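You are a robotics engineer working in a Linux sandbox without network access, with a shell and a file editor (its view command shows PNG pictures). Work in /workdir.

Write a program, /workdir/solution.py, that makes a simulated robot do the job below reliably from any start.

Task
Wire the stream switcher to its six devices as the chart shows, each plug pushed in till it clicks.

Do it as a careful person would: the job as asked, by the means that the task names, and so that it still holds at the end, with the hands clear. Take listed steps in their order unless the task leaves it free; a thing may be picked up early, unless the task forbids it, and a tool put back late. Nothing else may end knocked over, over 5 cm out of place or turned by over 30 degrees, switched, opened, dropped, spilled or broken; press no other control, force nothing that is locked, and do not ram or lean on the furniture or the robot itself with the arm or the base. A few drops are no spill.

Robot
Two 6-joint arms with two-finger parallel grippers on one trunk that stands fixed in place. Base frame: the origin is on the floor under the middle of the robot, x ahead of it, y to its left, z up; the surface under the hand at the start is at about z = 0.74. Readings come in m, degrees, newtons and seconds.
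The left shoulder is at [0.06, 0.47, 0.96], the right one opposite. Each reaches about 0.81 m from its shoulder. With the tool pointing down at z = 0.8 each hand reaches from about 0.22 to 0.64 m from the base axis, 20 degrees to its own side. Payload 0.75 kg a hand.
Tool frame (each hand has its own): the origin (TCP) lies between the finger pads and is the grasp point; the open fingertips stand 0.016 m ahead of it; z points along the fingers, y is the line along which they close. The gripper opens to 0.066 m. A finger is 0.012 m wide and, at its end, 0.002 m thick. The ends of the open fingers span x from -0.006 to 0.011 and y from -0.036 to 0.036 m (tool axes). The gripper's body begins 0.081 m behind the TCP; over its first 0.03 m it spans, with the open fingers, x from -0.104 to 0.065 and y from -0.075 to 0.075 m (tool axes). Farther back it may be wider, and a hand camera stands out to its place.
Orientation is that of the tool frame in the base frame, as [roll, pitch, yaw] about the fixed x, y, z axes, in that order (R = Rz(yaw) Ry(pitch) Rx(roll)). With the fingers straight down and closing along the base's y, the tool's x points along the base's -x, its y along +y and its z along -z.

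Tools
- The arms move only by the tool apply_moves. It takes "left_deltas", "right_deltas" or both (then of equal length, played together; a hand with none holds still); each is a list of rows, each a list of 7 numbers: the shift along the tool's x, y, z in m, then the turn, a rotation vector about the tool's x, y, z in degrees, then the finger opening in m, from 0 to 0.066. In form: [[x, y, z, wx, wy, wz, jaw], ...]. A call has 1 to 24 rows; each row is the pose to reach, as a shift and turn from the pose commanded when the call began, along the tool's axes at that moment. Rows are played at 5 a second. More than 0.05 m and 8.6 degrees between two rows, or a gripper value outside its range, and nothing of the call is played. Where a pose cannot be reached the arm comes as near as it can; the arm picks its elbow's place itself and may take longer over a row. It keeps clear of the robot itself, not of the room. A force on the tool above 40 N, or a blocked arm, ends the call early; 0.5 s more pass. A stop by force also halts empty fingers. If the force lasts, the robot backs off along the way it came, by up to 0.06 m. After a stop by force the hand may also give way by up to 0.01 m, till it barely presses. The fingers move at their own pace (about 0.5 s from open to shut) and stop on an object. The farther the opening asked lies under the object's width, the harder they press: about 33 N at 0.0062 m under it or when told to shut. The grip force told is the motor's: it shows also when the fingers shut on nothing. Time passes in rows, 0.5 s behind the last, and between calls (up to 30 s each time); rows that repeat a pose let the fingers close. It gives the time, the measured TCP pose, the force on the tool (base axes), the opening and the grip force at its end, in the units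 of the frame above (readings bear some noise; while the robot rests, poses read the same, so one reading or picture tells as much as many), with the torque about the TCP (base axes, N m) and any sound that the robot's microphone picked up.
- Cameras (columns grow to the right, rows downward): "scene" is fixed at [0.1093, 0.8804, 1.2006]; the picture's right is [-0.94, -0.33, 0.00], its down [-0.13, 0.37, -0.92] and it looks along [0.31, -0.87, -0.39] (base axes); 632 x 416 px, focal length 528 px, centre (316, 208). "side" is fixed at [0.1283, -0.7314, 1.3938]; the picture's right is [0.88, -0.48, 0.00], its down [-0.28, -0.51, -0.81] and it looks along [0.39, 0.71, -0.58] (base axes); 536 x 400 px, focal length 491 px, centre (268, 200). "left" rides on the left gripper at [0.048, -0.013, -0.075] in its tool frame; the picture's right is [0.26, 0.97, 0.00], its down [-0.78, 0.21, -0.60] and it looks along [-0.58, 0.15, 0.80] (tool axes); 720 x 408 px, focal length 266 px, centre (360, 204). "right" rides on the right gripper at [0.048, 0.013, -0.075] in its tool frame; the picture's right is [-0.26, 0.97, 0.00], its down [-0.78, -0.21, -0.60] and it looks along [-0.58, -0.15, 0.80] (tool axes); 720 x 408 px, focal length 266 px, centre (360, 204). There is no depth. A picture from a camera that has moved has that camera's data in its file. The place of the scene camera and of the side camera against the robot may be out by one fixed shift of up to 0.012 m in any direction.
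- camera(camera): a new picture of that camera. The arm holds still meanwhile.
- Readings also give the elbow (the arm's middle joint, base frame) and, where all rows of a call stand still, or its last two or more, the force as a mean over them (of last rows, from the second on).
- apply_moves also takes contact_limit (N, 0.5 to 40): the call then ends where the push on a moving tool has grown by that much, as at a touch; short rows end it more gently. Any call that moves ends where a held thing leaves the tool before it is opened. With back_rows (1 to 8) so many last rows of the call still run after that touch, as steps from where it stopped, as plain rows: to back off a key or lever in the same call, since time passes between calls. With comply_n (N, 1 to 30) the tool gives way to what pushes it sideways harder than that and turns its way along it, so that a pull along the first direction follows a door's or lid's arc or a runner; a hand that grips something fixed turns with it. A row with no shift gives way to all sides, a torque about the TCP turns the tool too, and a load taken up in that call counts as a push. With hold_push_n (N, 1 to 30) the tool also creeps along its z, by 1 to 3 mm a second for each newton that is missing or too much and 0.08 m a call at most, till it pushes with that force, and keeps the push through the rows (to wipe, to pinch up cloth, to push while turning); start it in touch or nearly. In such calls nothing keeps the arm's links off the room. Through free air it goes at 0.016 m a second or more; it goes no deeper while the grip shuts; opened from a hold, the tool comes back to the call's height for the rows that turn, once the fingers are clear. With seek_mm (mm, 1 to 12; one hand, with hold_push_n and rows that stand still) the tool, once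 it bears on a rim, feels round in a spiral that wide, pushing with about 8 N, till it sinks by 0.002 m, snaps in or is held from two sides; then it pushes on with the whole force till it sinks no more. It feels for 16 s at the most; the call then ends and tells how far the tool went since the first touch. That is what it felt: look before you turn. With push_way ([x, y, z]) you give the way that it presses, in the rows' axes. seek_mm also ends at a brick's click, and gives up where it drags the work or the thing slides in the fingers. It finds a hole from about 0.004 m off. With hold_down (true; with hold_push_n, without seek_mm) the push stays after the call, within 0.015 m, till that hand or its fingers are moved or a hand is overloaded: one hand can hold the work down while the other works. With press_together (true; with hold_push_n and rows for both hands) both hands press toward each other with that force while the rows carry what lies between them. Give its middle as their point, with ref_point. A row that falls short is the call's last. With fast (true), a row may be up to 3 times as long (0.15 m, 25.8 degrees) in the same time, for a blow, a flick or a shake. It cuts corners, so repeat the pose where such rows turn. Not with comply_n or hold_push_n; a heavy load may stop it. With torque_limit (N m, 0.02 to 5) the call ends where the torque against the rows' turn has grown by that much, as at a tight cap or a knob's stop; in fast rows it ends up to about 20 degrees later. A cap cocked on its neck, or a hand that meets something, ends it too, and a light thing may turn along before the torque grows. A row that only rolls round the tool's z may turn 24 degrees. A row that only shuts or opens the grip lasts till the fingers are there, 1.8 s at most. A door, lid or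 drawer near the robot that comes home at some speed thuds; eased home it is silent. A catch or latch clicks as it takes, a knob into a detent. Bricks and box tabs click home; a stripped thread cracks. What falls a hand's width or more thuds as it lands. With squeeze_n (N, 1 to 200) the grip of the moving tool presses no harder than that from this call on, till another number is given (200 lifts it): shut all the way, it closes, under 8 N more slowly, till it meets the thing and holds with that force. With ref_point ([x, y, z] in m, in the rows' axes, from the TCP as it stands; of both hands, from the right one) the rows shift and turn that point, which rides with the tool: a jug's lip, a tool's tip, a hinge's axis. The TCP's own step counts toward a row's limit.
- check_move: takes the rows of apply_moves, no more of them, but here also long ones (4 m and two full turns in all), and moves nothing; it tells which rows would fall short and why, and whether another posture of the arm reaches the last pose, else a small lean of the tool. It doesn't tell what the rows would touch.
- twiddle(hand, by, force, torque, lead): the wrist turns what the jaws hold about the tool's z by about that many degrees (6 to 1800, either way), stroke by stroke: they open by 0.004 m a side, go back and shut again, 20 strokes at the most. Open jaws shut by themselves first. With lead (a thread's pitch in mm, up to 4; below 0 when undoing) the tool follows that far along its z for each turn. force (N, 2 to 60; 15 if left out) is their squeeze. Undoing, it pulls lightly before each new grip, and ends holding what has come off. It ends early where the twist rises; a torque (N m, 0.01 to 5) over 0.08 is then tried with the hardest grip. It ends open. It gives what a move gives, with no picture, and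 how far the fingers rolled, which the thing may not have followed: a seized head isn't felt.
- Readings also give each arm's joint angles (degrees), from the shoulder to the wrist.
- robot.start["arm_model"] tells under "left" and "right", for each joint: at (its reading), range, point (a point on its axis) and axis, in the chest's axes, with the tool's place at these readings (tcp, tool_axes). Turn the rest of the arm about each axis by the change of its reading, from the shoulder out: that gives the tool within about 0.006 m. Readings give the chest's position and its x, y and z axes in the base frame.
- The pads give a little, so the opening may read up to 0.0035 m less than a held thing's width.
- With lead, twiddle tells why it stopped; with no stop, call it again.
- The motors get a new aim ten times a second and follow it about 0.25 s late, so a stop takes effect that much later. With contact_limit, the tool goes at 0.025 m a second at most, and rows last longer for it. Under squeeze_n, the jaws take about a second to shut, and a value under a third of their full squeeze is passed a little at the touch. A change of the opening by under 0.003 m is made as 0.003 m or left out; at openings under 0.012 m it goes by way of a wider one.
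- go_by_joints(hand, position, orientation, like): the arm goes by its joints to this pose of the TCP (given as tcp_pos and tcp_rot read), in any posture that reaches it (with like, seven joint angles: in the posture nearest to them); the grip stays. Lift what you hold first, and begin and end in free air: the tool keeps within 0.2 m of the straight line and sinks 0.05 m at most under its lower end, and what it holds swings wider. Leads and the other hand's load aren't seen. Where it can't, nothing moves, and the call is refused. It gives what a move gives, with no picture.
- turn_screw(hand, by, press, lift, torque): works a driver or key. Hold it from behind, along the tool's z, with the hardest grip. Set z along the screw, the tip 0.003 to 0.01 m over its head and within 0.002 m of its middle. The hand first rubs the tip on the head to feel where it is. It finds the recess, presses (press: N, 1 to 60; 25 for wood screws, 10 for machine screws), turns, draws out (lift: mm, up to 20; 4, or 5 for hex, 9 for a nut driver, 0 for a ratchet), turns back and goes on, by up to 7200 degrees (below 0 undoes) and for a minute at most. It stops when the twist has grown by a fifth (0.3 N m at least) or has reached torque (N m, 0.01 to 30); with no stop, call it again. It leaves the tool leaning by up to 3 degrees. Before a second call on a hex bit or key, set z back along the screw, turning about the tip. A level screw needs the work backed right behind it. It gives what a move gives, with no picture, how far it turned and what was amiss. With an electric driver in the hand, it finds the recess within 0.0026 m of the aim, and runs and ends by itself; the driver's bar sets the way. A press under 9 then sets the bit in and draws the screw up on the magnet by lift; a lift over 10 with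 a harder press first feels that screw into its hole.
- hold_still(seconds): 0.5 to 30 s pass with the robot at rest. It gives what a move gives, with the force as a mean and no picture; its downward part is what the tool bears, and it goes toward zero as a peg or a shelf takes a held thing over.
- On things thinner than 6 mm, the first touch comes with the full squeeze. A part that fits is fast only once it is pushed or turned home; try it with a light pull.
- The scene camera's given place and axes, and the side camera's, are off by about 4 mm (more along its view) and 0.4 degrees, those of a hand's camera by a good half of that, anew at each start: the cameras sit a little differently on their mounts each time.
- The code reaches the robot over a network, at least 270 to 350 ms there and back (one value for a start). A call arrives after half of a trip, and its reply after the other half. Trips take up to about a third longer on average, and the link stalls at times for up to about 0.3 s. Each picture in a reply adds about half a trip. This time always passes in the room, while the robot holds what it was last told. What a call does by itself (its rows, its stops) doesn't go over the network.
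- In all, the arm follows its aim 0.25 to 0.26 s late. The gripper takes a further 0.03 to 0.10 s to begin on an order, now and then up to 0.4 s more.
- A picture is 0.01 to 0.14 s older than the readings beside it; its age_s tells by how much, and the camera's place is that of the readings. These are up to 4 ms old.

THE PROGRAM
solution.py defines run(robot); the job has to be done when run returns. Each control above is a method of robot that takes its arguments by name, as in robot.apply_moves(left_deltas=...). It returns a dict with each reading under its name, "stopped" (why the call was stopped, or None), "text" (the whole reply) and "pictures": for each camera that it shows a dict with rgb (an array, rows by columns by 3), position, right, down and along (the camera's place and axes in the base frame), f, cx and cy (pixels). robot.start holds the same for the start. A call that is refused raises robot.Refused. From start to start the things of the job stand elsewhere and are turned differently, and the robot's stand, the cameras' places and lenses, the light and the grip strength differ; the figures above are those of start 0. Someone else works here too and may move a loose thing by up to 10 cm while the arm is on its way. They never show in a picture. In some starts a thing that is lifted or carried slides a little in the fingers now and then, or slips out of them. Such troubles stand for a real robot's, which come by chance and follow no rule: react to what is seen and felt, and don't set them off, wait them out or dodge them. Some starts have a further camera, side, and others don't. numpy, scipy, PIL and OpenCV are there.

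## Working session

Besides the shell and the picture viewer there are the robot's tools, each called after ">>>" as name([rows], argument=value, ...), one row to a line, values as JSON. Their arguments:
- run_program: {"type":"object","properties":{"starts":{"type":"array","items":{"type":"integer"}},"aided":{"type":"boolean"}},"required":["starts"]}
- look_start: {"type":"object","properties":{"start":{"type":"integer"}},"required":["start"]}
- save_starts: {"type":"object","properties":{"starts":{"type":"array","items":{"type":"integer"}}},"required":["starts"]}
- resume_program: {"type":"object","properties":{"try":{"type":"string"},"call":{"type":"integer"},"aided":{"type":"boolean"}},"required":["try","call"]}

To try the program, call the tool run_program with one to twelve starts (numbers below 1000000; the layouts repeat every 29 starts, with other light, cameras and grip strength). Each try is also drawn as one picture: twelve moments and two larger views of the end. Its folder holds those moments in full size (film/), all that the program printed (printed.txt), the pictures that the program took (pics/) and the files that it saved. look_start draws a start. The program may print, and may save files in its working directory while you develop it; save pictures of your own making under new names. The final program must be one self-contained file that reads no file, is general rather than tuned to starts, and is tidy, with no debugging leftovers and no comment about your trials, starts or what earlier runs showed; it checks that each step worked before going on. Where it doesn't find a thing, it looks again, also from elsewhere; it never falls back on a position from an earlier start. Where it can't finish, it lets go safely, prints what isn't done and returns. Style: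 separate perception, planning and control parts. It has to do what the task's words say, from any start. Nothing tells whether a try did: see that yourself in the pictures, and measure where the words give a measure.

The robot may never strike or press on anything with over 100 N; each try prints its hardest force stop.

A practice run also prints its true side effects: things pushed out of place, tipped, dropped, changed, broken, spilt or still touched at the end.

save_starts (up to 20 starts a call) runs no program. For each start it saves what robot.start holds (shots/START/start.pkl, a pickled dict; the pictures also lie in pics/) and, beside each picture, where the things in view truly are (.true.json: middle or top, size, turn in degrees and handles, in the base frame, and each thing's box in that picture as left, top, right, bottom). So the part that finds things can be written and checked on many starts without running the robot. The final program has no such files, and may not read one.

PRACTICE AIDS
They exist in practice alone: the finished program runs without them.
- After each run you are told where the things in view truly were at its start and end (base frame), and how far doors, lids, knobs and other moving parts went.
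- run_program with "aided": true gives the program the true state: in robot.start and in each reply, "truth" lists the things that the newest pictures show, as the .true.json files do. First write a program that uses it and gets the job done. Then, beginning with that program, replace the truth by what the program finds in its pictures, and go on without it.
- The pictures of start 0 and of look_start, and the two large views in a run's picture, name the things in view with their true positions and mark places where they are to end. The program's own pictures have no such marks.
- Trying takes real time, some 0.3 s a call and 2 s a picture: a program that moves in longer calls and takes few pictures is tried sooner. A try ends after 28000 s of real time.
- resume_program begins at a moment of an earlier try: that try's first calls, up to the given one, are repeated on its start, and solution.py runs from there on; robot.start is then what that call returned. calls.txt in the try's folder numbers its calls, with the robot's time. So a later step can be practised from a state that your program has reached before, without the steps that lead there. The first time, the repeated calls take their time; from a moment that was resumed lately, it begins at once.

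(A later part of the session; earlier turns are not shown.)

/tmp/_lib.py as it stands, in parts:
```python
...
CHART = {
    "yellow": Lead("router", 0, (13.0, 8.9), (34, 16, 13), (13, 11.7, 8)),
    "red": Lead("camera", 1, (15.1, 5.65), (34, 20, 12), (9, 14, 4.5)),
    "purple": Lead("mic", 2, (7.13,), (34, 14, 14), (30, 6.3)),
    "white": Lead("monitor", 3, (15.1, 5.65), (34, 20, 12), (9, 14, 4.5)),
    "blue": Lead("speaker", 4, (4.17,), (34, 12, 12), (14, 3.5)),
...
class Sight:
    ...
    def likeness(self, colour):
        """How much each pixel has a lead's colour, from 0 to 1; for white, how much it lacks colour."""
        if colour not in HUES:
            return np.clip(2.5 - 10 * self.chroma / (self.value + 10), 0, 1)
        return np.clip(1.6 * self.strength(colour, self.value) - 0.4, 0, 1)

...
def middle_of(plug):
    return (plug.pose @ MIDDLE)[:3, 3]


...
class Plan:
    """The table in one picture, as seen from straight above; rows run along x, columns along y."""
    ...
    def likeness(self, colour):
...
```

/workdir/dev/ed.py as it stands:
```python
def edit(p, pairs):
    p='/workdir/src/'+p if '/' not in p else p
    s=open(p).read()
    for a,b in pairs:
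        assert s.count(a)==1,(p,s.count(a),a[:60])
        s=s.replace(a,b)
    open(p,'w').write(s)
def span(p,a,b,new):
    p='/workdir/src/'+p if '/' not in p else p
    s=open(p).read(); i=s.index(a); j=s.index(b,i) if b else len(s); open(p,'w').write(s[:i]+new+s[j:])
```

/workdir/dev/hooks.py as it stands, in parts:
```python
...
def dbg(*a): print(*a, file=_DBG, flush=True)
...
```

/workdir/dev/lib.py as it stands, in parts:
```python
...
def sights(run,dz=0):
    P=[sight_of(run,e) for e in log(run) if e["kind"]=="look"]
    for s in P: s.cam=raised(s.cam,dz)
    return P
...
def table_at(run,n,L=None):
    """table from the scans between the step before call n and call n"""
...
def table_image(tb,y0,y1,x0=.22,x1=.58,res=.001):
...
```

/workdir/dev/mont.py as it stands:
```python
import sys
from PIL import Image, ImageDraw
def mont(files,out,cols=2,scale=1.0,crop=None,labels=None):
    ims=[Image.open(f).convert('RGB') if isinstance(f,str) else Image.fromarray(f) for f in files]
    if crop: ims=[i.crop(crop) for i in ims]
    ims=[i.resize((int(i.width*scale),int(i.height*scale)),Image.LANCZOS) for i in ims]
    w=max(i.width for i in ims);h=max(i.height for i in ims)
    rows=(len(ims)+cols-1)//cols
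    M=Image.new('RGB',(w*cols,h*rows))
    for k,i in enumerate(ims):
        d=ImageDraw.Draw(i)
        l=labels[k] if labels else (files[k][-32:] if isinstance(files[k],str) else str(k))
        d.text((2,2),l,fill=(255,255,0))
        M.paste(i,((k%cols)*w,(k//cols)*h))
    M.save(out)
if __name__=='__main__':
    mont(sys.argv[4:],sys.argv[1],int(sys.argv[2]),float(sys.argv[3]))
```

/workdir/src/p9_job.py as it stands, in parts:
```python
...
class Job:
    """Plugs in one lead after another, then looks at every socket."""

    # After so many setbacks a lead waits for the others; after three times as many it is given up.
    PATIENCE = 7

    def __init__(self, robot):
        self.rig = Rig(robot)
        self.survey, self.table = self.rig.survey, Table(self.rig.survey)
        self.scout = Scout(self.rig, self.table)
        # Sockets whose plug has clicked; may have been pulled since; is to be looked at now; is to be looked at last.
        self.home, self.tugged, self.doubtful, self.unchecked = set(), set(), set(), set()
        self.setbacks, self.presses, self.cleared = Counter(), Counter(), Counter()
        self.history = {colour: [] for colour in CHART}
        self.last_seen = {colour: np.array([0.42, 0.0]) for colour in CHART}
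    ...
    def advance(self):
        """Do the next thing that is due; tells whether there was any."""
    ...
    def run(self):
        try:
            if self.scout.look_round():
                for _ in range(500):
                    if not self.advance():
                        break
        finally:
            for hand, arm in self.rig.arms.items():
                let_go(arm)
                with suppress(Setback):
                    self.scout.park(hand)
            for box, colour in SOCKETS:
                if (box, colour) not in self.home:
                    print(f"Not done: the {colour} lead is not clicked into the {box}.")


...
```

```bash
cd /workdir && cat src/p2*.py dev/lib.py dev/top.py dev/hooks.py; cat old/p5_with_passes_under.py | sed -n '/def is_visible/,$p' | head -80
```

```text
# ---------------------------------------------------------------- what the things look like
# A box's frame lies in the middle of its socket plate, a plug's frame in the front face of its
# body; x is the way that a plug goes in, z is up. Sizes here are in millimetres.

TABLE = 0.74
SOCKET_HEIGHT = TABLE + 23 * MM
PLATE_HEIGHT = 32.6
ROUTER_FRONT = 33.3
PORT_PITCH = 42

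Lead = namedtuple("Lead", "device port socket body tip")
CHART = {
    "yellow": Lead("router", 0, (13.0, 8.9), (34, 16, 13), (13, 11.7, 8)),
    "red": Lead("camera", 1, (15.1, 5.65), (34, 20, 12), (9, 14, 4.5)),
    "purple": Lead("mic", 2, (7.13,), (34, 14, 14), (30, 6.3)),
    "white": Lead("monitor", 3, (15.1, 5.65), (34, 20, 12), (9, 14, 4.5)),
    "blue": Lead("speaker", 4, (4.17,), (34, 12, 12), (14, 3.5)),
    "green": Lead("power", 5, (6.24,), (34, 13, 13), (9.5, 5.5)),
}
BODY, BOOT, CORD, CORD_WIDTH = 34, 10, 405, 6
HUES = {"yellow": (46, 0.72), "red": (2, 0.68), "purple": (268, 0.52), "blue": (222, 0.63), "green": (126, 0.51)}
PLATE_WIDTH = {"switcher": 252, "router": 84, "camera": 77.6, "mic": 67.3,
               "monitor": 104.2, "speaker": 72.3, "power": 63.9}
BOXES = tuple(PLATE_WIDTH)
SOCKETS = [(box, colour) for colour, lead in CHART.items() for box in ("switcher", lead.device)]

# One finger as convex pieces in the tool frame, with y counted outward from its pad.
FINGER = [MM * np.array(piece) for piece in (
    [(8.4, 0.1, 16), (8.1, 1.8, 16.5), (-1.5, 0, 15.6), (-2.5, 2, 17),
     (17.6, 3.5, -40.5), (19.4, 25.4, -39), (-22.8, 5.8, -44), (-28.5, 22, -42)],
    [(27, 5, -45), (28, 23, -46), (28, 27, -51), (25, 28, -56), (19, 28, -59), (0, 6, -50), (0, 28, -50)],
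    [(19, 28, -58), (19, 6, -58), (19, 28, -70), (19, 6, -70), (-22, 6, -44), (-22, 28, -70), (-22, 8, -70)])]


def finger_pieces(jaw):
    return [(piece + [0, jaw / 2, 0]) * [1, side, 1] for piece in FINGER for side in (1, -1)]


def section(size, x=0.0, y=0.0):
    """Rim of a rectangle (width, height) or a circle (diameter,) that stands across the x axis."""
    if len(size) == 1:
        angles = np.arange(24) * np.pi / 12
        rim = np.c_[np.cos(angles), np.sin(angles)] * size[0] / 2
    else:
        across = np.linspace(-0.5, 0.5, 2 + int(size[0] / 20))
        rim = np.array(list(product(across, (-0.5, 0.5)))) * size
    return MM * np.c_[np.full(len(rim), x), rim + [y, 0]]


def rounded_block(size, radius):
    """Points on a block with round edges that reaches back from x = 0."""
    ways = np.array([way for way in product((0, 1), repeat=3) if any(way)], float)
    corner = np.array(size) / 2 - radius + radius * ways / length(ways)[:, None]
    return MM * (np.vstack([corner * signs for signs in product((1, -1), repeat=3)]) - [size[0] / 2, 0, 0])


def socket_offsets(box):
    """Sideways place (mm) of each lead's socket on a box."""
    if box == "switcher":
        return {colour: (2.5 - lead.port) * PORT_PITCH for colour, lead in CHART.items()}
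    return {colour: 0.0 for colour, lead in CHART.items() if lead.device == box}


def socket_area(colour):
    size = np.array(CHART[colour].socket) * MM
    return size.prod() if len(size) == 2 else np.pi / 4 * size[0] ** 2


def plug_pieces(colour):
    """Body, boot and tip of a plug."""
    lead = CHART[colour]
    return (rounded_block(lead.body, 2),
            np.vstack([section((8.7,), -BODY), section((6.2,), -BODY - BOOT)]),
            np.vstack([section(lead.tip[1:]), section(lead.tip[1:], lead.tip[0] - 1),
                       section(np.subtract(lead.tip[1:], 1.2), lead.tip[0])]))


def tip_length(colour):
    return CHART[colour].tip[0] * MM


def body_width(colour):
    return CHART[colour].body[1] * MM
import glob, pickle, sys, time, json
sys.path.insert(0,'/workdir/dev')
_src=''.join(open(f).read() for f in sorted(glob.glob('/workdir/src/p*.py')))
open('/tmp/_lib.py','w').write(_src)
exec(compile(_src,'/tmp/_lib.py','exec'))
from util import start, runpics, gain
from mont import mont
np.set_printoptions(precision=4,suppress=True,linewidth=200)
def new_survey(st):
    chains={h:Chain(st,h) for h in HANDS}
    mounts={h:inverse(read_pose(st,h))@Sight(h,st['pictures'][h],None,0).read_pose for h in HANDS}
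    return Survey(chains,mounts)
def old_sights(run):
    return [Sight(p['hand'],p,np.radians(p['q'])[[0,1,3,4,5,6]],p['jaw']) for p in runpics(run) if p['hand'] in HANDS]
def canvas(s,k=2,g=1.3):
    return cv2.resize(gain(s.rgb,g),None,fx=k,fy=k,interpolation=cv2.INTER_CUBIC)
def dots(im,px,c,k=2):
    for p in px:
        if abs(p).max()<3000: cv2.circle(im,tuple(int(v) for v in np.round((p*k-0.5)*16)),10,c,-1,cv2.LINE_AA,4)
def draw_boxes(im,S,s,k=2):
    w=inverse(S.camera(s))
    for b in S.known:
        for o,sg in box_outlines(s,b,w@S.box(b)): dots(im,o[1],(0,255,0),k)
def surveyed(run):
    """survey on an old run; returns survey and sights with .cam"""
    st=start(int(run.split('start')[1])); S=new_survey(st); P=old_sights(run)
    if len(P)>40:
        order=[21,45,4,5,3,2,1,0]+list(range(6,12))+[28,29,27,26,25,24]+list(range(30,36))
    else: order=range(len(P))
    for h in HANDS:
        s=Sight(h,st['pictures'][h],np.radians(st[h+'_joint angles'])[[0,1,3,4,5,6]],st[h+'_gripper_width'])
        if len(P)<=40: S.begin(s); print('fingers',S.fit_fingers(s))
    out=[]
    for rep in range(2):
      for i in order:
        s=P[i]; S.begin(s)
        if i in(21,45) and len(P)>40:
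            if not rep: S.fit_fingers(s)
            S.begin(s); sh={}
        elif s.hand not in S.locked:
            if not S.lock(s): continue
            sh={}
        else: sh=S.update(s)
        if S.known: S.discover(s,[b for b in BOXES if b not in S.known])
        s.cam=S.camera(s); s.tool=S.tool_in(s); s.sh=sh; s.mount=S.mount(s.hand)
        if rep: out.append(s)
    return S,out
def load_sv(run):
    L=pickle.load(open(f'/tmp/sv_{run}.pkl','rb')); out=[]
    for d in L[:-1]:
        s=Sight(d['hand'],dict(rgb=d['rgb'],f=266.,cx=360.,cy=204.,right=[1,0,0],down=[0,1,0],along=[0,0,1],position=[0,0,0]),None,d['jaw']); s.cam=d['cam']; s.hidden=d['hidden']; s.sh=d['sh']; out.append(s)
    return out,L[-1]
def draw_plug(im,s,colour,pose,k=2,c=(0,255,255)):
    for pc in plug_pieces(colour): dots(im,s.outline(pc,pose,3)[1],c,k)
from util import loadpic
def log(run):
    L=pickle.load(open(f'/workdir/runs/{run}/log.pkl','rb'))
    F=sorted((f for f in glob.glob(f'/workdir/runs/{run}/pics/*.png') if not f.split('/')[-1].startswith('000_') and f.endswith(('left.png','right.png'))),key=lambda f:int(f.split('/')[-1].split('_')[0]))
    for k,e in enumerate(e for e in L if e['kind']=='look'): e['file']=F[e.get('pic',k)]; assert e['hand'] in e['file']
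    return L
def sight_of(run,e):
    s=Sight(e['hand'],loadpic(e['file']),e['joints'],e['jaw'])
    s.cam=e['cam']; s.mount=e['mount']; s.tool=e['tool']; s.sh=e['fits']; s.n=e['n']; s.boxes=e['boxes']
    s.hidden=s.cover(finger_pieces(s.jaw),inverse(s.mount),3); return s
def sights(run,dz=0):
    P=[sight_of(run,e) for e in log(run) if e["kind"]=="look"]
    for s in P: s.cam=raised(s.cam,dz)
    return P
def state_at(run,n):
    """survey as it was before the first look after call n"""
    L=[e for e in log(run) if e['kind']=='look']; S=new_survey(start(int(run.split('start')[1])%29))
    e=next(e for e in L if e['n']>=n); S.estimate=Estimate(*[x.copy() for x in e['before']]); S.known=list(e['known']); S.locked=set(HANDS)
    return S,e
import re
def table_at(run,n,L=None):
    """table from the scans between the step before call n and call n"""
    L=L or [e for e in log(run) if e['kind']=='look']; T=open(f'/workdir/runs/{run}/dbg.txt').read()
    last=max([0]+[int(m) for m in re.findall(r'== #(\d+)',T) if int(m)<n])
    es=[e for e in L if last<e['n']<=n and e.get('scan')]
    S=new_survey(start(int(run.split('start')[1])%29)); e=next((x for x in L if x['n']>es[-1]['n']),es[-1])
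    S.estimate=Estimate(*[x.copy() for x in e['before']]); S.known=list(e['known']); S.locked=set(HANDS); S.filled=set(es[-1]['filled'])
    S.camera=lambda s,state=None: s.cam; tb=Table(S); tb.sights=[]
    for e in es: s=sight_of(run,e); tb.update(s); tb.sights.append(s)
    return tb
def table_image(tb,y0,y1,x0=.22,x1=.58,res=.001):
    from plan import topdown
    out=None
    for s in tb.sights:
        im,to=topdown(s,y0,y1,x0,x1,res,TABLE+.008)
        xs=np.arange(x1,x0,-res); ys=np.arange(y1,y0,-res); P=np.dstack([*np.meshgrid(xs,ys,indexing='ij'),np.full((len(xs),len(ys)),TABLE+.008)])
        pts=place(inverse(s.cam),P); ok=s.shows(s.project(pts),s.hidden)&(pts[...,2]>.03)&(length(pts)<.42)
        out=im*ok[...,None] if out is None else np.where(ok[...,None],im,out)
    return np.ascontiguousarray(out.astype(np.uint8)),to
def draw_cord(im,to,tb,cord):
    for k in cord:
        q=to(k.place.pose[None,:3,3])[0]; cv2.circle(im,(int(q[0]),int(q[1])),2,(0,255,255) if is_visible(tb,k) else (255,0,255),-1)
from lib import *
# top.py cols RUN:n[,n..]:ymin,ymax : stitched scans before the steps at calls n
ims=[];lb=[]
for arg in sys.argv[2:]:
    run,ns,yr=arg.split(':'); run=run.replace('_','_start'); L=[e for e in log(run) if e['kind']=='look']; y0,y1=map(float,yr.split(','))
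    for n in map(int,ns.split(',')):
        tb=table_at(run,n,L); im,to=table_image(tb,y0,y1,x0=.21,x1=.57,res=(y1-y0)/500); ims.append(im); lb.append(f'{run[9:]} {n}')
mont(ims,'/workdir/view/a.png',int(sys.argv[1]),1,labels=lb)

# ---- dev hooks
import pickle as _pk, traceback as _tb, time as _time
_LOG = []; _N = [0]; _P = [-1]
np.set_printoptions(precision=4, suppress=True, linewidth=200)
_DBG = open('dbg.txt', 'w')
def dbg(*a): print(*a, file=_DBG, flush=True)
def _f(T): return f"{(T[:3,3]*1e3).round(1)}{np.degrees(Rotation.from_matrix(T[:3,:3]).as_euler('xyz')).round(1)}"
def _p(p): return f"{p.colour[0]}({p.pose[0,3]*1e3:.0f},{p.pose[1,3]*1e3:.0f},{np.degrees(heading_of(p.pose)):.0f})"
def _o(o): return f"{(o[:3]*1e3).round(1)}{np.degrees(o[3:]).round(1)}"
def _wrap(owner, name, before=None, after=None):
    old = owner[name] if isinstance(owner, dict) else getattr(owner, name)
    def new(*a, **k):
        if before: before(*a, **k)
        r = old(*a, **k)
        if after: after(r, *a, **k)
        return r
    owner.__setitem__(name, new) if isinstance(owner, dict) else setattr(owner, name, new)
def _sb(self, m): Exception.__init__(self, m); dbg('!!', f'#{_N[0]}', str(m)[:90])
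Setback.__init__ = _sb
def _step(job, r): dbg(f"== #{_N[0]} {r.box or ('spot' if r.grip.back else 'drag')} {_p(r.plug)} z{middle_of(r.plug)[2]*1e3:.0f} s{r.plug.share:.2f} {r.grip.hand[0]} lean{np.degrees(r.grip.lean):.0f} back{r.grip.back*1e3:.0f} gap{r.gap*1e3:.0f} pull{r.pull*1e3:.0f} {_p(r.spot) if r.spot else ''}")
_wrap(Job, 'arm_for', _step)
_wrap(Job, 'work_on', lambda j, c, later: dbg('  map', ' '.join(_p(p) + ('*' if j.table.is_fresh(p) else '') for p in j.table.plugs()), '|', c, ''.join(x[0] for x in later)))
_wrap(Scout, 'search', None, lambda r, s, c, *a: dbg('!!', f'#{_N[0]}', 'search', c, r))
_wrap(Scout, 'look_round', None, lambda r, s: dbg('boxes', {b: (s.survey.part(b) * [1e3, 1e3, 57.3]).round().tolist() for b in s.survey.known}))
_wrap(Plugging, 'line_up', None, lambda r, s, w: dbg(f"   lined h{w[2]*1e3:.1f} {_o(s.offset)}"))
_wrap(Plugging, 'thrust', None, lambda r, s, o, f, *a: dbg(f"    push ff{f} {_o(s.offset)} u{(s.unseen*1e3).round(1)}"))
_wrap(Plugging, 'rock', None, lambda r, s, o, f: dbg(f"    push ff{f} {_o(s.offset)} u{(s.unseen*1e3).round(1)} rock"))
_wrap(Plugging, 'rub', None, lambda r, s, o: dbg(f"    rub {_o(s.offset)} u{(s.unseen*1e3).round(1)}"))
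_wrap(Plugging, 'enter', None, lambda r, s, o: dbg(f"   entered {r} {_o(s.offset)} u{(s.unseen*1e3).round(1)}"))
_wrap(Plugging, 'run', None, lambda r, s: s.clicked or dbg('!!', f'#{_N[0]}', 'left in', _o(s.offset)))
_wrap(Handling, 'to_socket', None, lambda r, s, b: r or dbg('!!', f'#{_N[0]}', 'no route', _p(s.plug), len(s.picks)))
_wrap(Handling, 'aside', None, lambda r, s, *b: r or dbg('!!', f'#{_N[0]}', 'no aside', _p(s.plug)))
_wrap(globals(), 'lies_over', None, lambda r, *a: r and dbg('!!', f'#{_N[0]}', 'lies over'))
_wrap(Job, 'uncover', lambda j, c: dbg('!!', f'#{_N[0]}', 'uncover', c))
_wrap(globals(), 'sight_cord', None, lambda r, a, old, g: dbg('    cord', _p(r), 'from', _p(old)))
def _last(): return [e for e in _LOG if e['kind'] == 'look'][-1]
def _seat(r, S, s, b, c):
    if r[0]: _last()['plugs'].append((c, inverse(S.camera(s)) @ r[0].pose))
    dbg('?? ', f'#{_N[0]}', b[:3], c[0], f"{_o(untwist(inverse(S.socket(b, c)) @ r[0].pose))} s{r[0].share:.2f} seen{r[0].seen:.2f}" if r[0] else 'none', 'OPEN' if r[1] else '')
_wrap(globals(), 'seat_of', None, _seat)
def _sp(p, arm, old): _last()['plugs'].append((p.colour, inverse(_last()['cam']) @ p.pose)); dbg(f"    sight {_f(p.pose)} s{p.share:.2f} seen{p.seen:.2f} b{p.blur:.2f} from {_f(old.pose)}")
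_wrap(globals(), 'sight_plug', None, _sp)
def _gr(p, s, m, t, old): _last()['plugs'].append((p.colour, inverse(m) @ p.pose)); _last()['grasp'] = tuple(old); dbg(f"    grasped {_f(p.pose)} s{p.share:.2f} b{p.blur:.2f} sd{np.sqrt(p.doubt[4,4])/DEG:.1f} from {_f(inverse(t) @ old.pose)}")
_wrap(globals(), 'fit_grasped', None, _gr)
_call = Rig.call; _H = ['left']
def _lcall(self, control, **a):
    _N[0] += 1
    try: r = _call(self, control, **a)
    except self.robot.Refused as e: dbg('!! refused', control, str(e)[:200]); raise
    if control == 'camera':
        _P[0] += 1
        return r
    extra = [l for l in r['text'].split('\n') if not l.startswith(('left_', 'right_', 'chest', 'time', 'left joints allow', 'right joints allow', 'stops so far', 'stopped in'))]
    _LOG.append(dict(kind='call', n=_N[0], control=control, args=a, reply={k: v for k, v in r.items() if k not in ('pictures',)},
                     aim={h: x.aim for h, x in self.arms.items()}, pose={h: x.pose for h, x in self.arms.items()}))
    h = a.get('hand') or ('left' if 'left_deltas' in a else 'right' if 'right_deltas' in a else _H[0]); _H[0] = h
    dbg(f"  #{_N[0]} t{r['time']:.0f} {h[0]}{control[0]} {(self.arms[h].pose[:3, 3]*1e3).round(1)} F{r[h+'_contact_force']} w{r[h+'_gripper_width']*1e3:.1f} {'STOP ' + r['stopped'][15:130] if r['stopped'] else ''} {str(extra)[:200] if extra else ''}")
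    return r
Rig.call = _lcall
_wrap(Arm, 'still_picture', lambda s: _S.__setitem__(0, _P[0]), lambda r, s: _P[0] - _S[0] > 1 and dbg('~~ retaken', _P[0] - _S[0] - 1)); _S = [0]
_look = Arm.look
def _llook(self, *a):
    before = Estimate(*[x.copy() for x in self.rig.survey.estimate]); was = self.grasped
    s = _look(self, *a); S = self.rig.survey; s.n = _N[0]
    _LOG.append(dict(kind='look', pic=_P[0], n=_N[0], hand=s.hand, joints=s.joints, jaw=s.jaw, cam=S.camera(s), mount=S.mount(s.hand), tool=S.tool_in(s), fits=s.fits,
                     boxes={b: S.box(b) for b in S.known}, before=tuple(before), known=list(S.known), filled=set(S.filled), plugs=[], args=a))
    if self.held: _LOG[-1]['plugs'].append((self.held.colour, inverse(S.mount(s.hand)) @ self.held.pose)); _LOG[-1]['held'] = tuple(self.held); _LOG[-1]['was'] = tuple(was)
    dbg(f"  look {s.n}", {k[:3]: round(float(v), 2) for k, v in s.fits.items()}, (S.part(a[0]) * [1e3, 1e3, 57.3]).round(1) if a else '',
        f"held {_f(self.held.pose)} s{self.held.share:.2f} b{self.held.blur:.2f}{' slid' if self.grasped.pose is not was.pose else ''}{' eng' if was.engaged else ''}" if self.held else '')
    return s
Arm.look = _llook
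def _upd(r, self, s):
    e = _last(); e['scan'] = True
    e['plugs'] += [(p.colour, inverse(e['cam']) @ p.pose) for p in self.plugs() if self.is_fresh(p)]
_wrap(Table, 'update', None, _upd)
_run = run
def run(robot):
    t = _time.time()
    try: _run(robot)
    except Exception: dbg(_tb.format_exc()); print("EXC", _tb.format_exc()[-300:])
    finally: _pk.dump(_LOG, open('log.pkl', 'wb')); dbg('real', round(_time.time() - t), 'cpu', round(_time.process_time()), 'calls', _N[0])
def is_visible(table, knot):
    cords = table.cords[knot.place.colour] * table.seen
    return taken(cords, knot.place, np.arange(-4, 5) * MM, np.arange(-2, 3) * MM).mean() > 0.4


def passes_under(table, cord, other):
    """The distances along a cord at which it is seen to pass under another lead's."""
    own, top = (table.cords[colour] * table.seen for colour in (cord[0].place.colour, other))
    along, distances = np.arange(KNOT_PITCH - MM, -MM / 2, -MM), []
    for knot in cord[1:]:
        cover = (taken(top, knot.place, along, np.arange(-1, 2) * MM).mean(0)
                 - taken(own, knot.place, along, np.arange(-3, 4) * MM).max(0))
        distances += list(knot.distance - along[cover > 0.25])
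    return [last for last, following in zip(distances, distances[1:] + [np.inf]) if following > last + 12 * MM]
```

```bash
cd /workdir && ls runs | grep 021; for r in runs/021_*; do echo $r $(grep '== #' $r/dbg.txt | tail -1); done; cat dev/x_scan.py; sed -n 1,60p dev/plan.py | head -40
```

```text
021_start0
021_start12
021_start13
021_start14
021_start15
021_start17
021_start19
021_start2
021_start23
021_start25
021_start7
021_start8
runs/021_start0 == #78 end
runs/021_start12 == #75 end
runs/021_start13 == #79 end
runs/021_start14 == #79 end
runs/021_start15 == #73 end
runs/021_start17 == #73 end
runs/021_start19 == #74 end
runs/021_start2 == #79 end
runs/021_start23 == #77 end
runs/021_start25 == #77 end
runs/021_start7 == #78 end
runs/021_start8 == #74 end

def run(robot):
    Job(robot).scout.look_round()
    dbg('== #%d end' % _N[0])
from lib import *
# plan.py cols scale run:n1,n2 [ymin,ymax] : top-down view of the first scan at or after each n ("a-b" = every scan in range)
def topdown(s,y0,y1,x0=0.2,x1=0.62,res=0.001,z=TABLE+0.006):
    xs=np.arange(x1,x0,-res); ys=np.arange(y1,y0,-res)
    P=np.dstack([*np.meshgrid(xs,ys,indexing='ij'),np.full((len(xs),len(ys)),z)])
    pts=place(inverse(s.cam),P); px=s.project(pts); ok=s.shows(px,s.hidden*0)&(pts[...,2]>.02)
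    g=min(2.2,170/np.percentile(s.grey,85)); im=sample(gain(s.rgb,g),px)*ok[...,None]
    return np.ascontiguousarray(im.astype(np.uint8)),lambda p:np.c_[(y1-p[:,1])/res,(x1-p[:,0])/res]
if __name__=='__main__':
  cols=int(sys.argv[1]); scale=float(sys.argv[2]); ims=[];lb=[]
  for arg in sys.argv[3:]:
    run,ns,*yr=arg.split(':'); L=[e for e in log(run) if e['kind']=='look' and e.get('scan')]
    es=[]
    for n in ns.split(','):
        if '-' in n: a,b=map(int,n.split('-')); es+=[e for e in L if a<=e['n']<=b]
        else: es.append(next(e for e in L if e['n']>=int(n)))
    for e in es:
        s=sight_of(run,e); y=e['cam'][1,3]; y0,y1=map(float,yr[0].split(',')) if yr else (y-.25,y+.25)
        im,to=topdown(s,y0,y1)
        for c,T in e.get('plugs',[]):
            q=to(place(e['cam']@T,np.array([[0,0,0],[-.034,0,0]]))); cv2.arrowedLine(im,tuple(map(int,q[1])),tuple(map(int,q[0])),(0,255,255),1,cv2.LINE_AA,0,.25)
        ims.append(im); lb.append(f"{run[9:]} {e['n']} y{y*1e3:.0f}")
  mont(ims,'/workdir/view/a.png',cols,scale,labels=lb)
```

```bash
cd /workdir && for r in runs/020_*; do echo $r $(tail -1 $r/dbg.txt) steps $(grep -c '^== ' $r/dbg.txt); done;  for r in runs/019_* runs/018_*; do echo $r $(tail -1 $r/dbg.txt) steps $(grep -c '^== ' $r/dbg.txt); done
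```

```text
runs/020_start36 real 1674 cpu 68 calls 823 steps 20
runs/020_start43 real 1770 cpu 73 calls 850 steps 20
runs/020_start44 real 1700 cpu 71 calls 825 steps 24
runs/020_start45 real 1494 cpu 60 calls 739 steps 17
runs/020_start46 real 1698 cpu 72 calls 846 steps 20
runs/020_start47 real 1434 cpu 62 calls 730 steps 16
runs/020_start48 real 1546 cpu 60 calls 756 steps 17
runs/020_start49 real 1650 cpu 64 calls 821 steps 19
runs/020_start50 real 1488 cpu 59 calls 745 steps 17
runs/020_start51 real 1516 cpu 69 calls 761 steps 18
runs/020_start52 real 2458 cpu 120 calls 1335 steps 43
runs/020_start54 real 21130 cpu 2174 calls 7557 steps 114
runs/019_start25 real 2504 cpu 99 calls 1165 steps 29
runs/019_start29 real 1557 cpu 70 calls 779 steps 19
runs/019_start33 real 1460 cpu 64 calls 702 steps 15
runs/019_start35 real 1704 cpu 75 calls 828 steps 21
runs/019_start36 real 2089 cpu 98 calls 1018 steps 26
runs/019_start38 real 1533 cpu 62 calls 735 steps 17
runs/019_start39 real 1697 cpu 76 calls 809 steps 20
runs/019_start40 real 1892 cpu 89 calls 936 steps 24
runs/019_start41 real 1533 cpu 61 calls 728 steps 14
runs/019_start42 real 1639 cpu 67 calls 792 steps 18
runs/019_start43 real 2273 cpu 104 calls 1110 steps 34
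runs/019_start44 real 1787 cpu 77 calls 856 steps 16
runs/018_start25 real 3625 cpu 381 calls 1239 steps 54
runs/018_start26 real 2219 cpu 64 calls 716 steps 18
runs/018_start28 real 2230 cpu 65 calls 706 steps 17
runs/018_start29 real 3681 cpu 146 calls 1225 steps 37
runs/018_start30 real 3272 cpu 119 calls 1097 steps 31
runs/018_start31 real 2383 cpu 74 calls 767 steps 19
runs/018_start32 real 2248 cpu 63 calls 684 steps 16
runs/018_start33 real 4511 cpu 202 calls 1617 steps 45
runs/018_start34 real 3026 cpu 85 calls 936 steps 21
runs/018_start37 real 3635 cpu 101 calls 1182 steps 33
runs/018_start42 real 2824 cpu 78 calls 795 steps 19
runs/018_start53 real 2547 cpu 71 calls 804 steps 19
```

```bash
cd /workdir && python3 - <<'E'
import sys; sys.path.insert(0,'dev')
from ed import *
edit('p9_job.py',[('''                for _ in range(500):
                    if not self.advance():
                        break
''','''                while self.rig.reply["time"] < self.TIME_LIMIT and self.advance():
                    pass
'''),('''    PATIENCE = 7
''','''    PATIENCE = 7
    TIME_LIMIT = 2400
''')])
E
cd dev && python3 top.py 2 021_25:77:-0.05,0.45 021_23:77:-0.35,0.15 021_14:79:-0.2,0.3 021_0:78:0.0,0.5
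```

```text
(no output)
```

View /workdir/view/a.png

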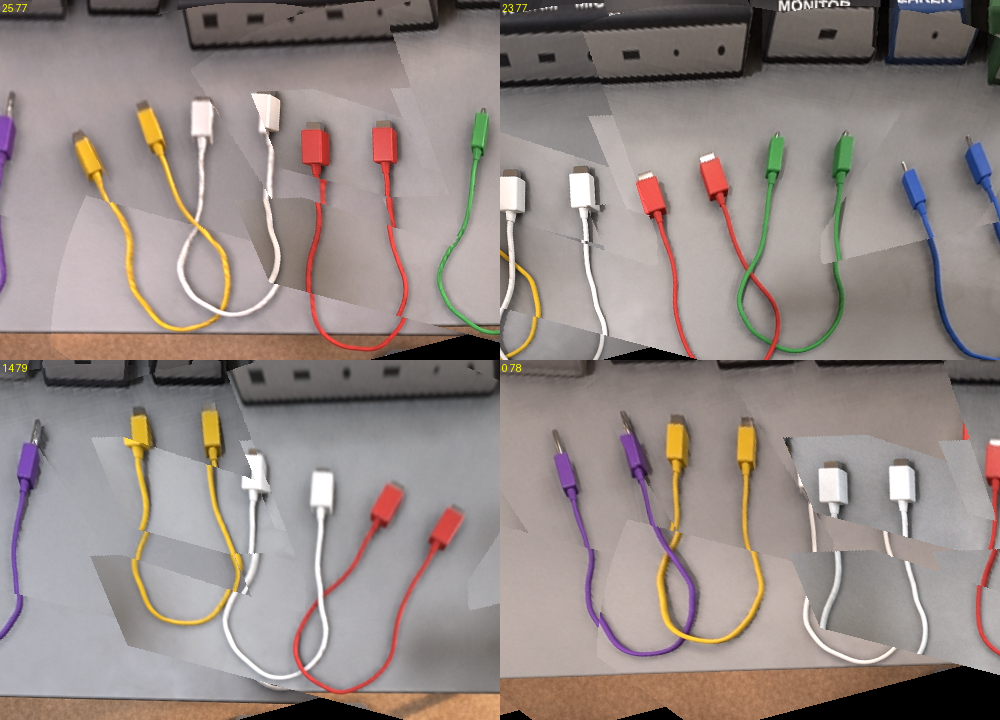

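```bash
cd /workdir/dev && cat > t42.py <<'E'
from lib import *
ims=[];lb=[]
for k in map(int,sys.argv[1:]):
    run=f'021_start{k}'; n=int(re.findall(r'== #(\d+)',open(f'/workdir/runs/{run}/dbg.txt').read())[-1])
    tb=table_at(run,n); im,to=table_image(tb,-.48,.48,x0=.19,x1=.49,res=.001); ims.append(im); lb.append(str(k))
mont(ims,'/workdir/view/a.png',1,1,labels=lb)
E
python3 t42.py 2 7 8 12 && cp ../view/a.png ../view/b.png && python3 t42.py 13 15 17 19
```

```text
(no output)
```

View /workdir/view/b.png

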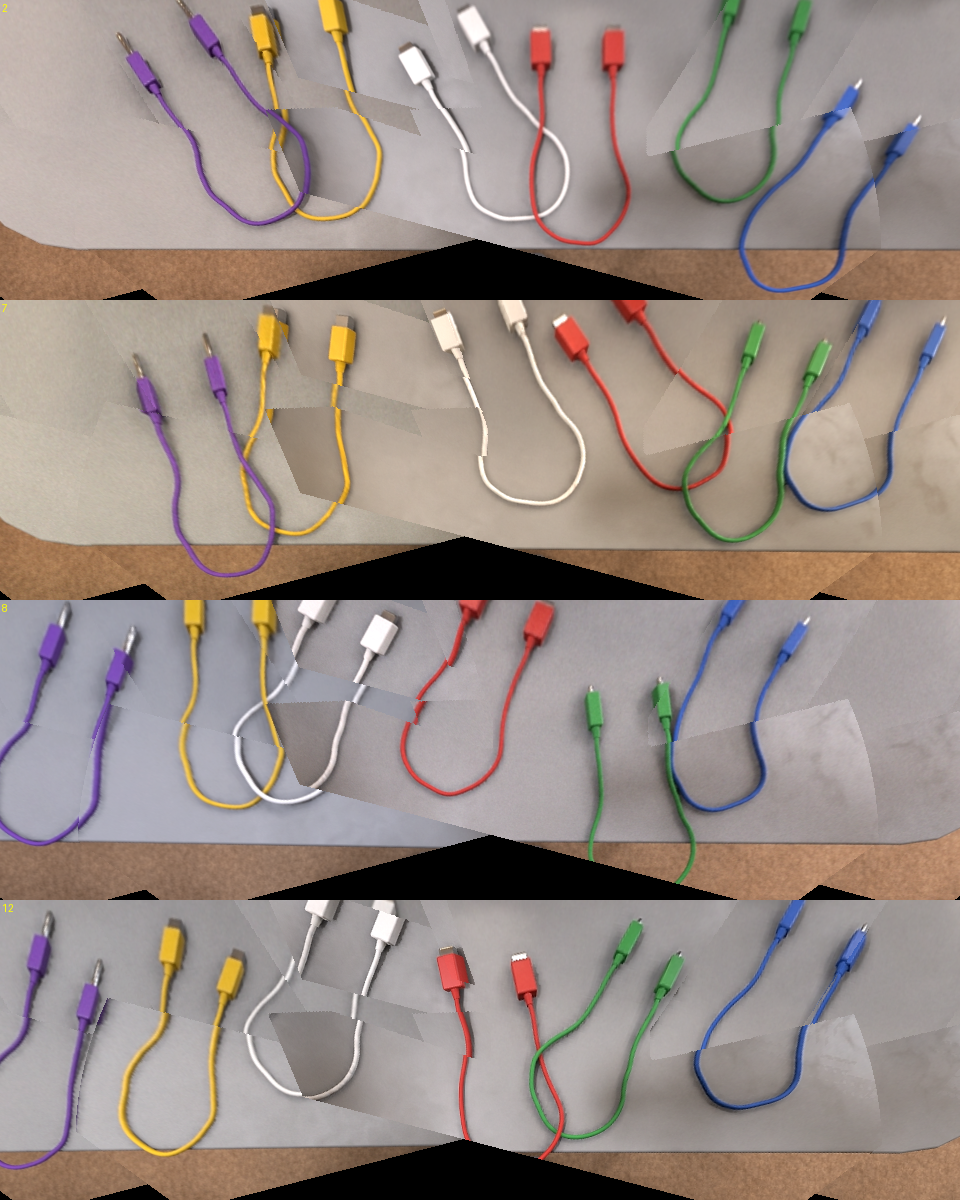

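View /workdir/view/a.png

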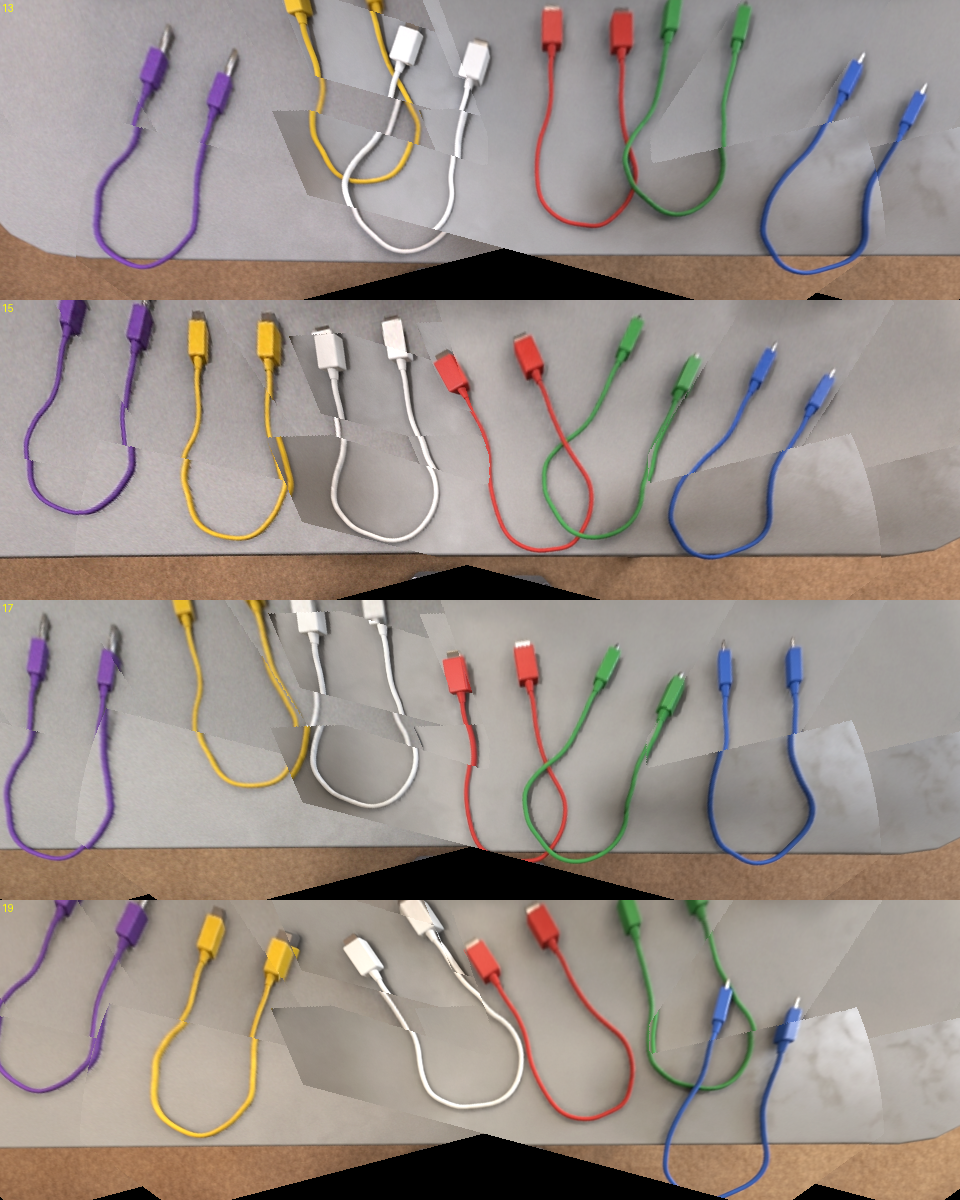

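```bash
cd /workdir/dev && cat > t43.py <<'E'
from lib import *
def underpasses(own, other):
    """Places (x) at which one cord is seen to end on both sides of another."""
    count, labels, stats, _ = cv2.connectedComponentsWithStats(np.uint8(own > 0.5))
    gaps = [cv2.distanceTransform(np.uint8(labels != k), cv2.DIST_L2, 3) for k in range(1, count) if stats[k, 4] > 30]
    out=[]
    for first, second in combinations(gaps, 2):
        span=first+second
        if span.min()*Plan.CELL<0.03:
            bridge=(span<span.min()+0.7)&(np.minimum(first,second)>span.min()/4)
            r,c=np.nonzero(bridge)
            out.append((round(span.min()*1.5), round(float(other[bridge].mean()),2), *np.round((Plan.CORNER+Plan.CELL*np.array([r.mean(),c.mean()]))*1e3).astype(int).tolist()))
    return out
for k in map(int,sys.argv[1:]):
    run=f'021_start{k}'; n=int(re.findall(r'== #(\d+)',open(f'/workdir/runs/{run}/dbg.txt').read())[-1])
    tb=table_at(run,n); S=tb.survey
    order=sorted(CHART,key=lambda c:-np.mean([middle_of(p)[1] for p in tb.loose[c]]))
    print('==',k,[c[0]+str(len(tb.loose[c])) for c in order])
    plans=[]
    for s in tb.sights:
        if s.cam[0,3]<tb.sights[0].cam[0,3]-.05:
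            p=Plan(S,s,Plan.FLAT); plans.append((s,{c:p.likeness(c) for c in CHART}))
    for a,b in zip(order,order[1:]):
        y=np.mean([middle_of(p)[1] for p in tb.loose[a]+tb.loose[b]])
        for s,l in plans:
            if abs(s.cam[1,3]-y)<.17:
                u,v=[[e for e in underpasses(l[i],l[j]) if e[1]>.1] for i,j in ((a,b),(b,a))]
                if u or v: print(' ',a[0],b[0],s.n,f'dy{(s.cam[1,3]-y)*1e3:.0f} x{s.cam[0,3]*1e3:.0f}',u,v)
E
python3 t43.py 0 2 7 8 12 13 14 15 17 19 23 25
```

```text
== 0 ['p2', 'y2', 'w2', 'r2', 'g2', 'b2']
  p y 39 dy6 x262 [(8, 0.87, 296, 323)] [(9, 0.62, 382, 337)]
  p y 41 dy-142 x264 [(8, 0.91, 295, 321)] []
== 2 ['p2', 'y2', 'w2', 'r2', 'g2', 'b2']
  p y 38 dy-42 x241 [] [(6, 0.77, 281, 187), (8, 0.65, 370, 203)]
  w r 40 dy84 x242 [(9, 0.79, 274, -54)] []
  w r 79 dy-20 x240 [(6, 0.87, 274, -55), (9, 0.7, 363, -61)] []
== 7 ['p2', 'y2', 'w2', 'r2', 'g2', 'b2']
  p y 34 dy112 x247 [] [(10, 0.58, 335, 242)]
  p y 36 dy-36 x245 [] [(7, 0.77, 260, 209), (9, 0.71, 331, 239)]
  r g 74 dy-138 x238 [(7, 0.95, 301, -207)] []
  r g 76 dy10 x239 [(7, 0.63, 302, -206), (10, 0.5, 373, -246)] []
  r g 78 dy161 x240 [(9, 0.45, 303, -204)] []
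== 8 ['p2', 'y2', 'w2', 'r2', 'g2', 'b2']
  y w 36 dy157 x242 [(6, 0.53, 298, 224)] []
  y w 38 dy9 x241 [(8, 0.9, 297, 222)] [(8, 0.83, 390, 216)]
  y w 40 dy-140 x241 [(6, 1.0, 296, 219)] []
== 12 ['p2', 'y2', 'w2', 'r2', 'g2', 'b2']
  r g 73 dy-111 x238 [(8, 0.87, 340, -62)] []
  r g 75 dy38 x239 [(7, 0.82, 338, -59)] [(8, 0.94, 258, -79)]
== 13 ['p2', 'y2', 'w2', 'r2', 'g2', 'b2']
  y w 36 dy112 x224 [(7, 0.9, 303, 130)] []
  y w 38 dy-38 x226 [(8, 0.86, 304, 128), (11, 0.72, 400, 80)] []
  y w 79 dy-142 x237 [(8, 1.0, 312, 134)] []
  r g 77 dy-36 x237 [(8, 0.71, 300, -157)] []
  r g 79 dy114 x237 [(10, 0.54, 305, -154), (10, 0.53, 344, -148)] []
== 14 ['p2', 'y2', 'w2', 'r2', 'g2', 'b2']
  w r 38 dy106 x218 [(11, 0.7, 249, -5)] []
  w r 77 dy-150 x228 [] [(11, 0.87, 329, -22)]
  w r 79 dy2 x228 [(7, 0.92, 260, -3)] [(10, 0.85, 332, -20)]
== 15 ['p2', 'y2', 'w2', 'r2', 'g2', 'b2']
  r g 71 dy-107 x212 [(7, 0.78, 254, -103)] []
  r g 73 dy43 x213 [(7, 0.79, 256, -99)] [(11, 0.71, 349, -84)]
== 17 ['p2', 'y2', 'w2', 'r2', 'g2', 'b2']
  r g 38 dy136 x236 [(8, 0.68, 330, -61)] []
  r g 71 dy-117 x229 [(7, 0.75, 327, -70)] []
  r g 73 dy34 x230 [(6, 0.83, 239, -69), (7, 0.65, 326, -67)] []
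== 19 ['p2', 'y2', 'w2', 'r2', 'g2', 'b2']
  g b 70 dy-118 x248 [(9, 0.99, 305, -220)] []
  g b 72 dy28 x246 [(10, 0.84, 304, -217), (19, 0.3, 402, -249)] []
== 23 ['p2', 'y2', 'w2', 'r2', 'g2', 'b2']
  y w 39 dy-126 x214 [(6, 1.0, 213, 146), (8, 0.8, 308, 140)] []
  r g 39 dy145 x214 [(8, 0.79, 300, -96)] []
  r g 75 dy-107 x212 [(8, 0.77, 302, -101)] []
  r g 77 dy44 x213 [(8, 0.59, 300, -99)] [(8, 0.94, 226, -124)]
== 25 ['p2', 'y2', 'w2', 'r2', 'g2', 'b2']
  y w 39 dy78 x219 [(6, 0.63, 259, 236)] []
  y w 41 dy-72 x220 [(7, 0.98, 259, 234)] [(8, 0.81, 347, 256)]
```

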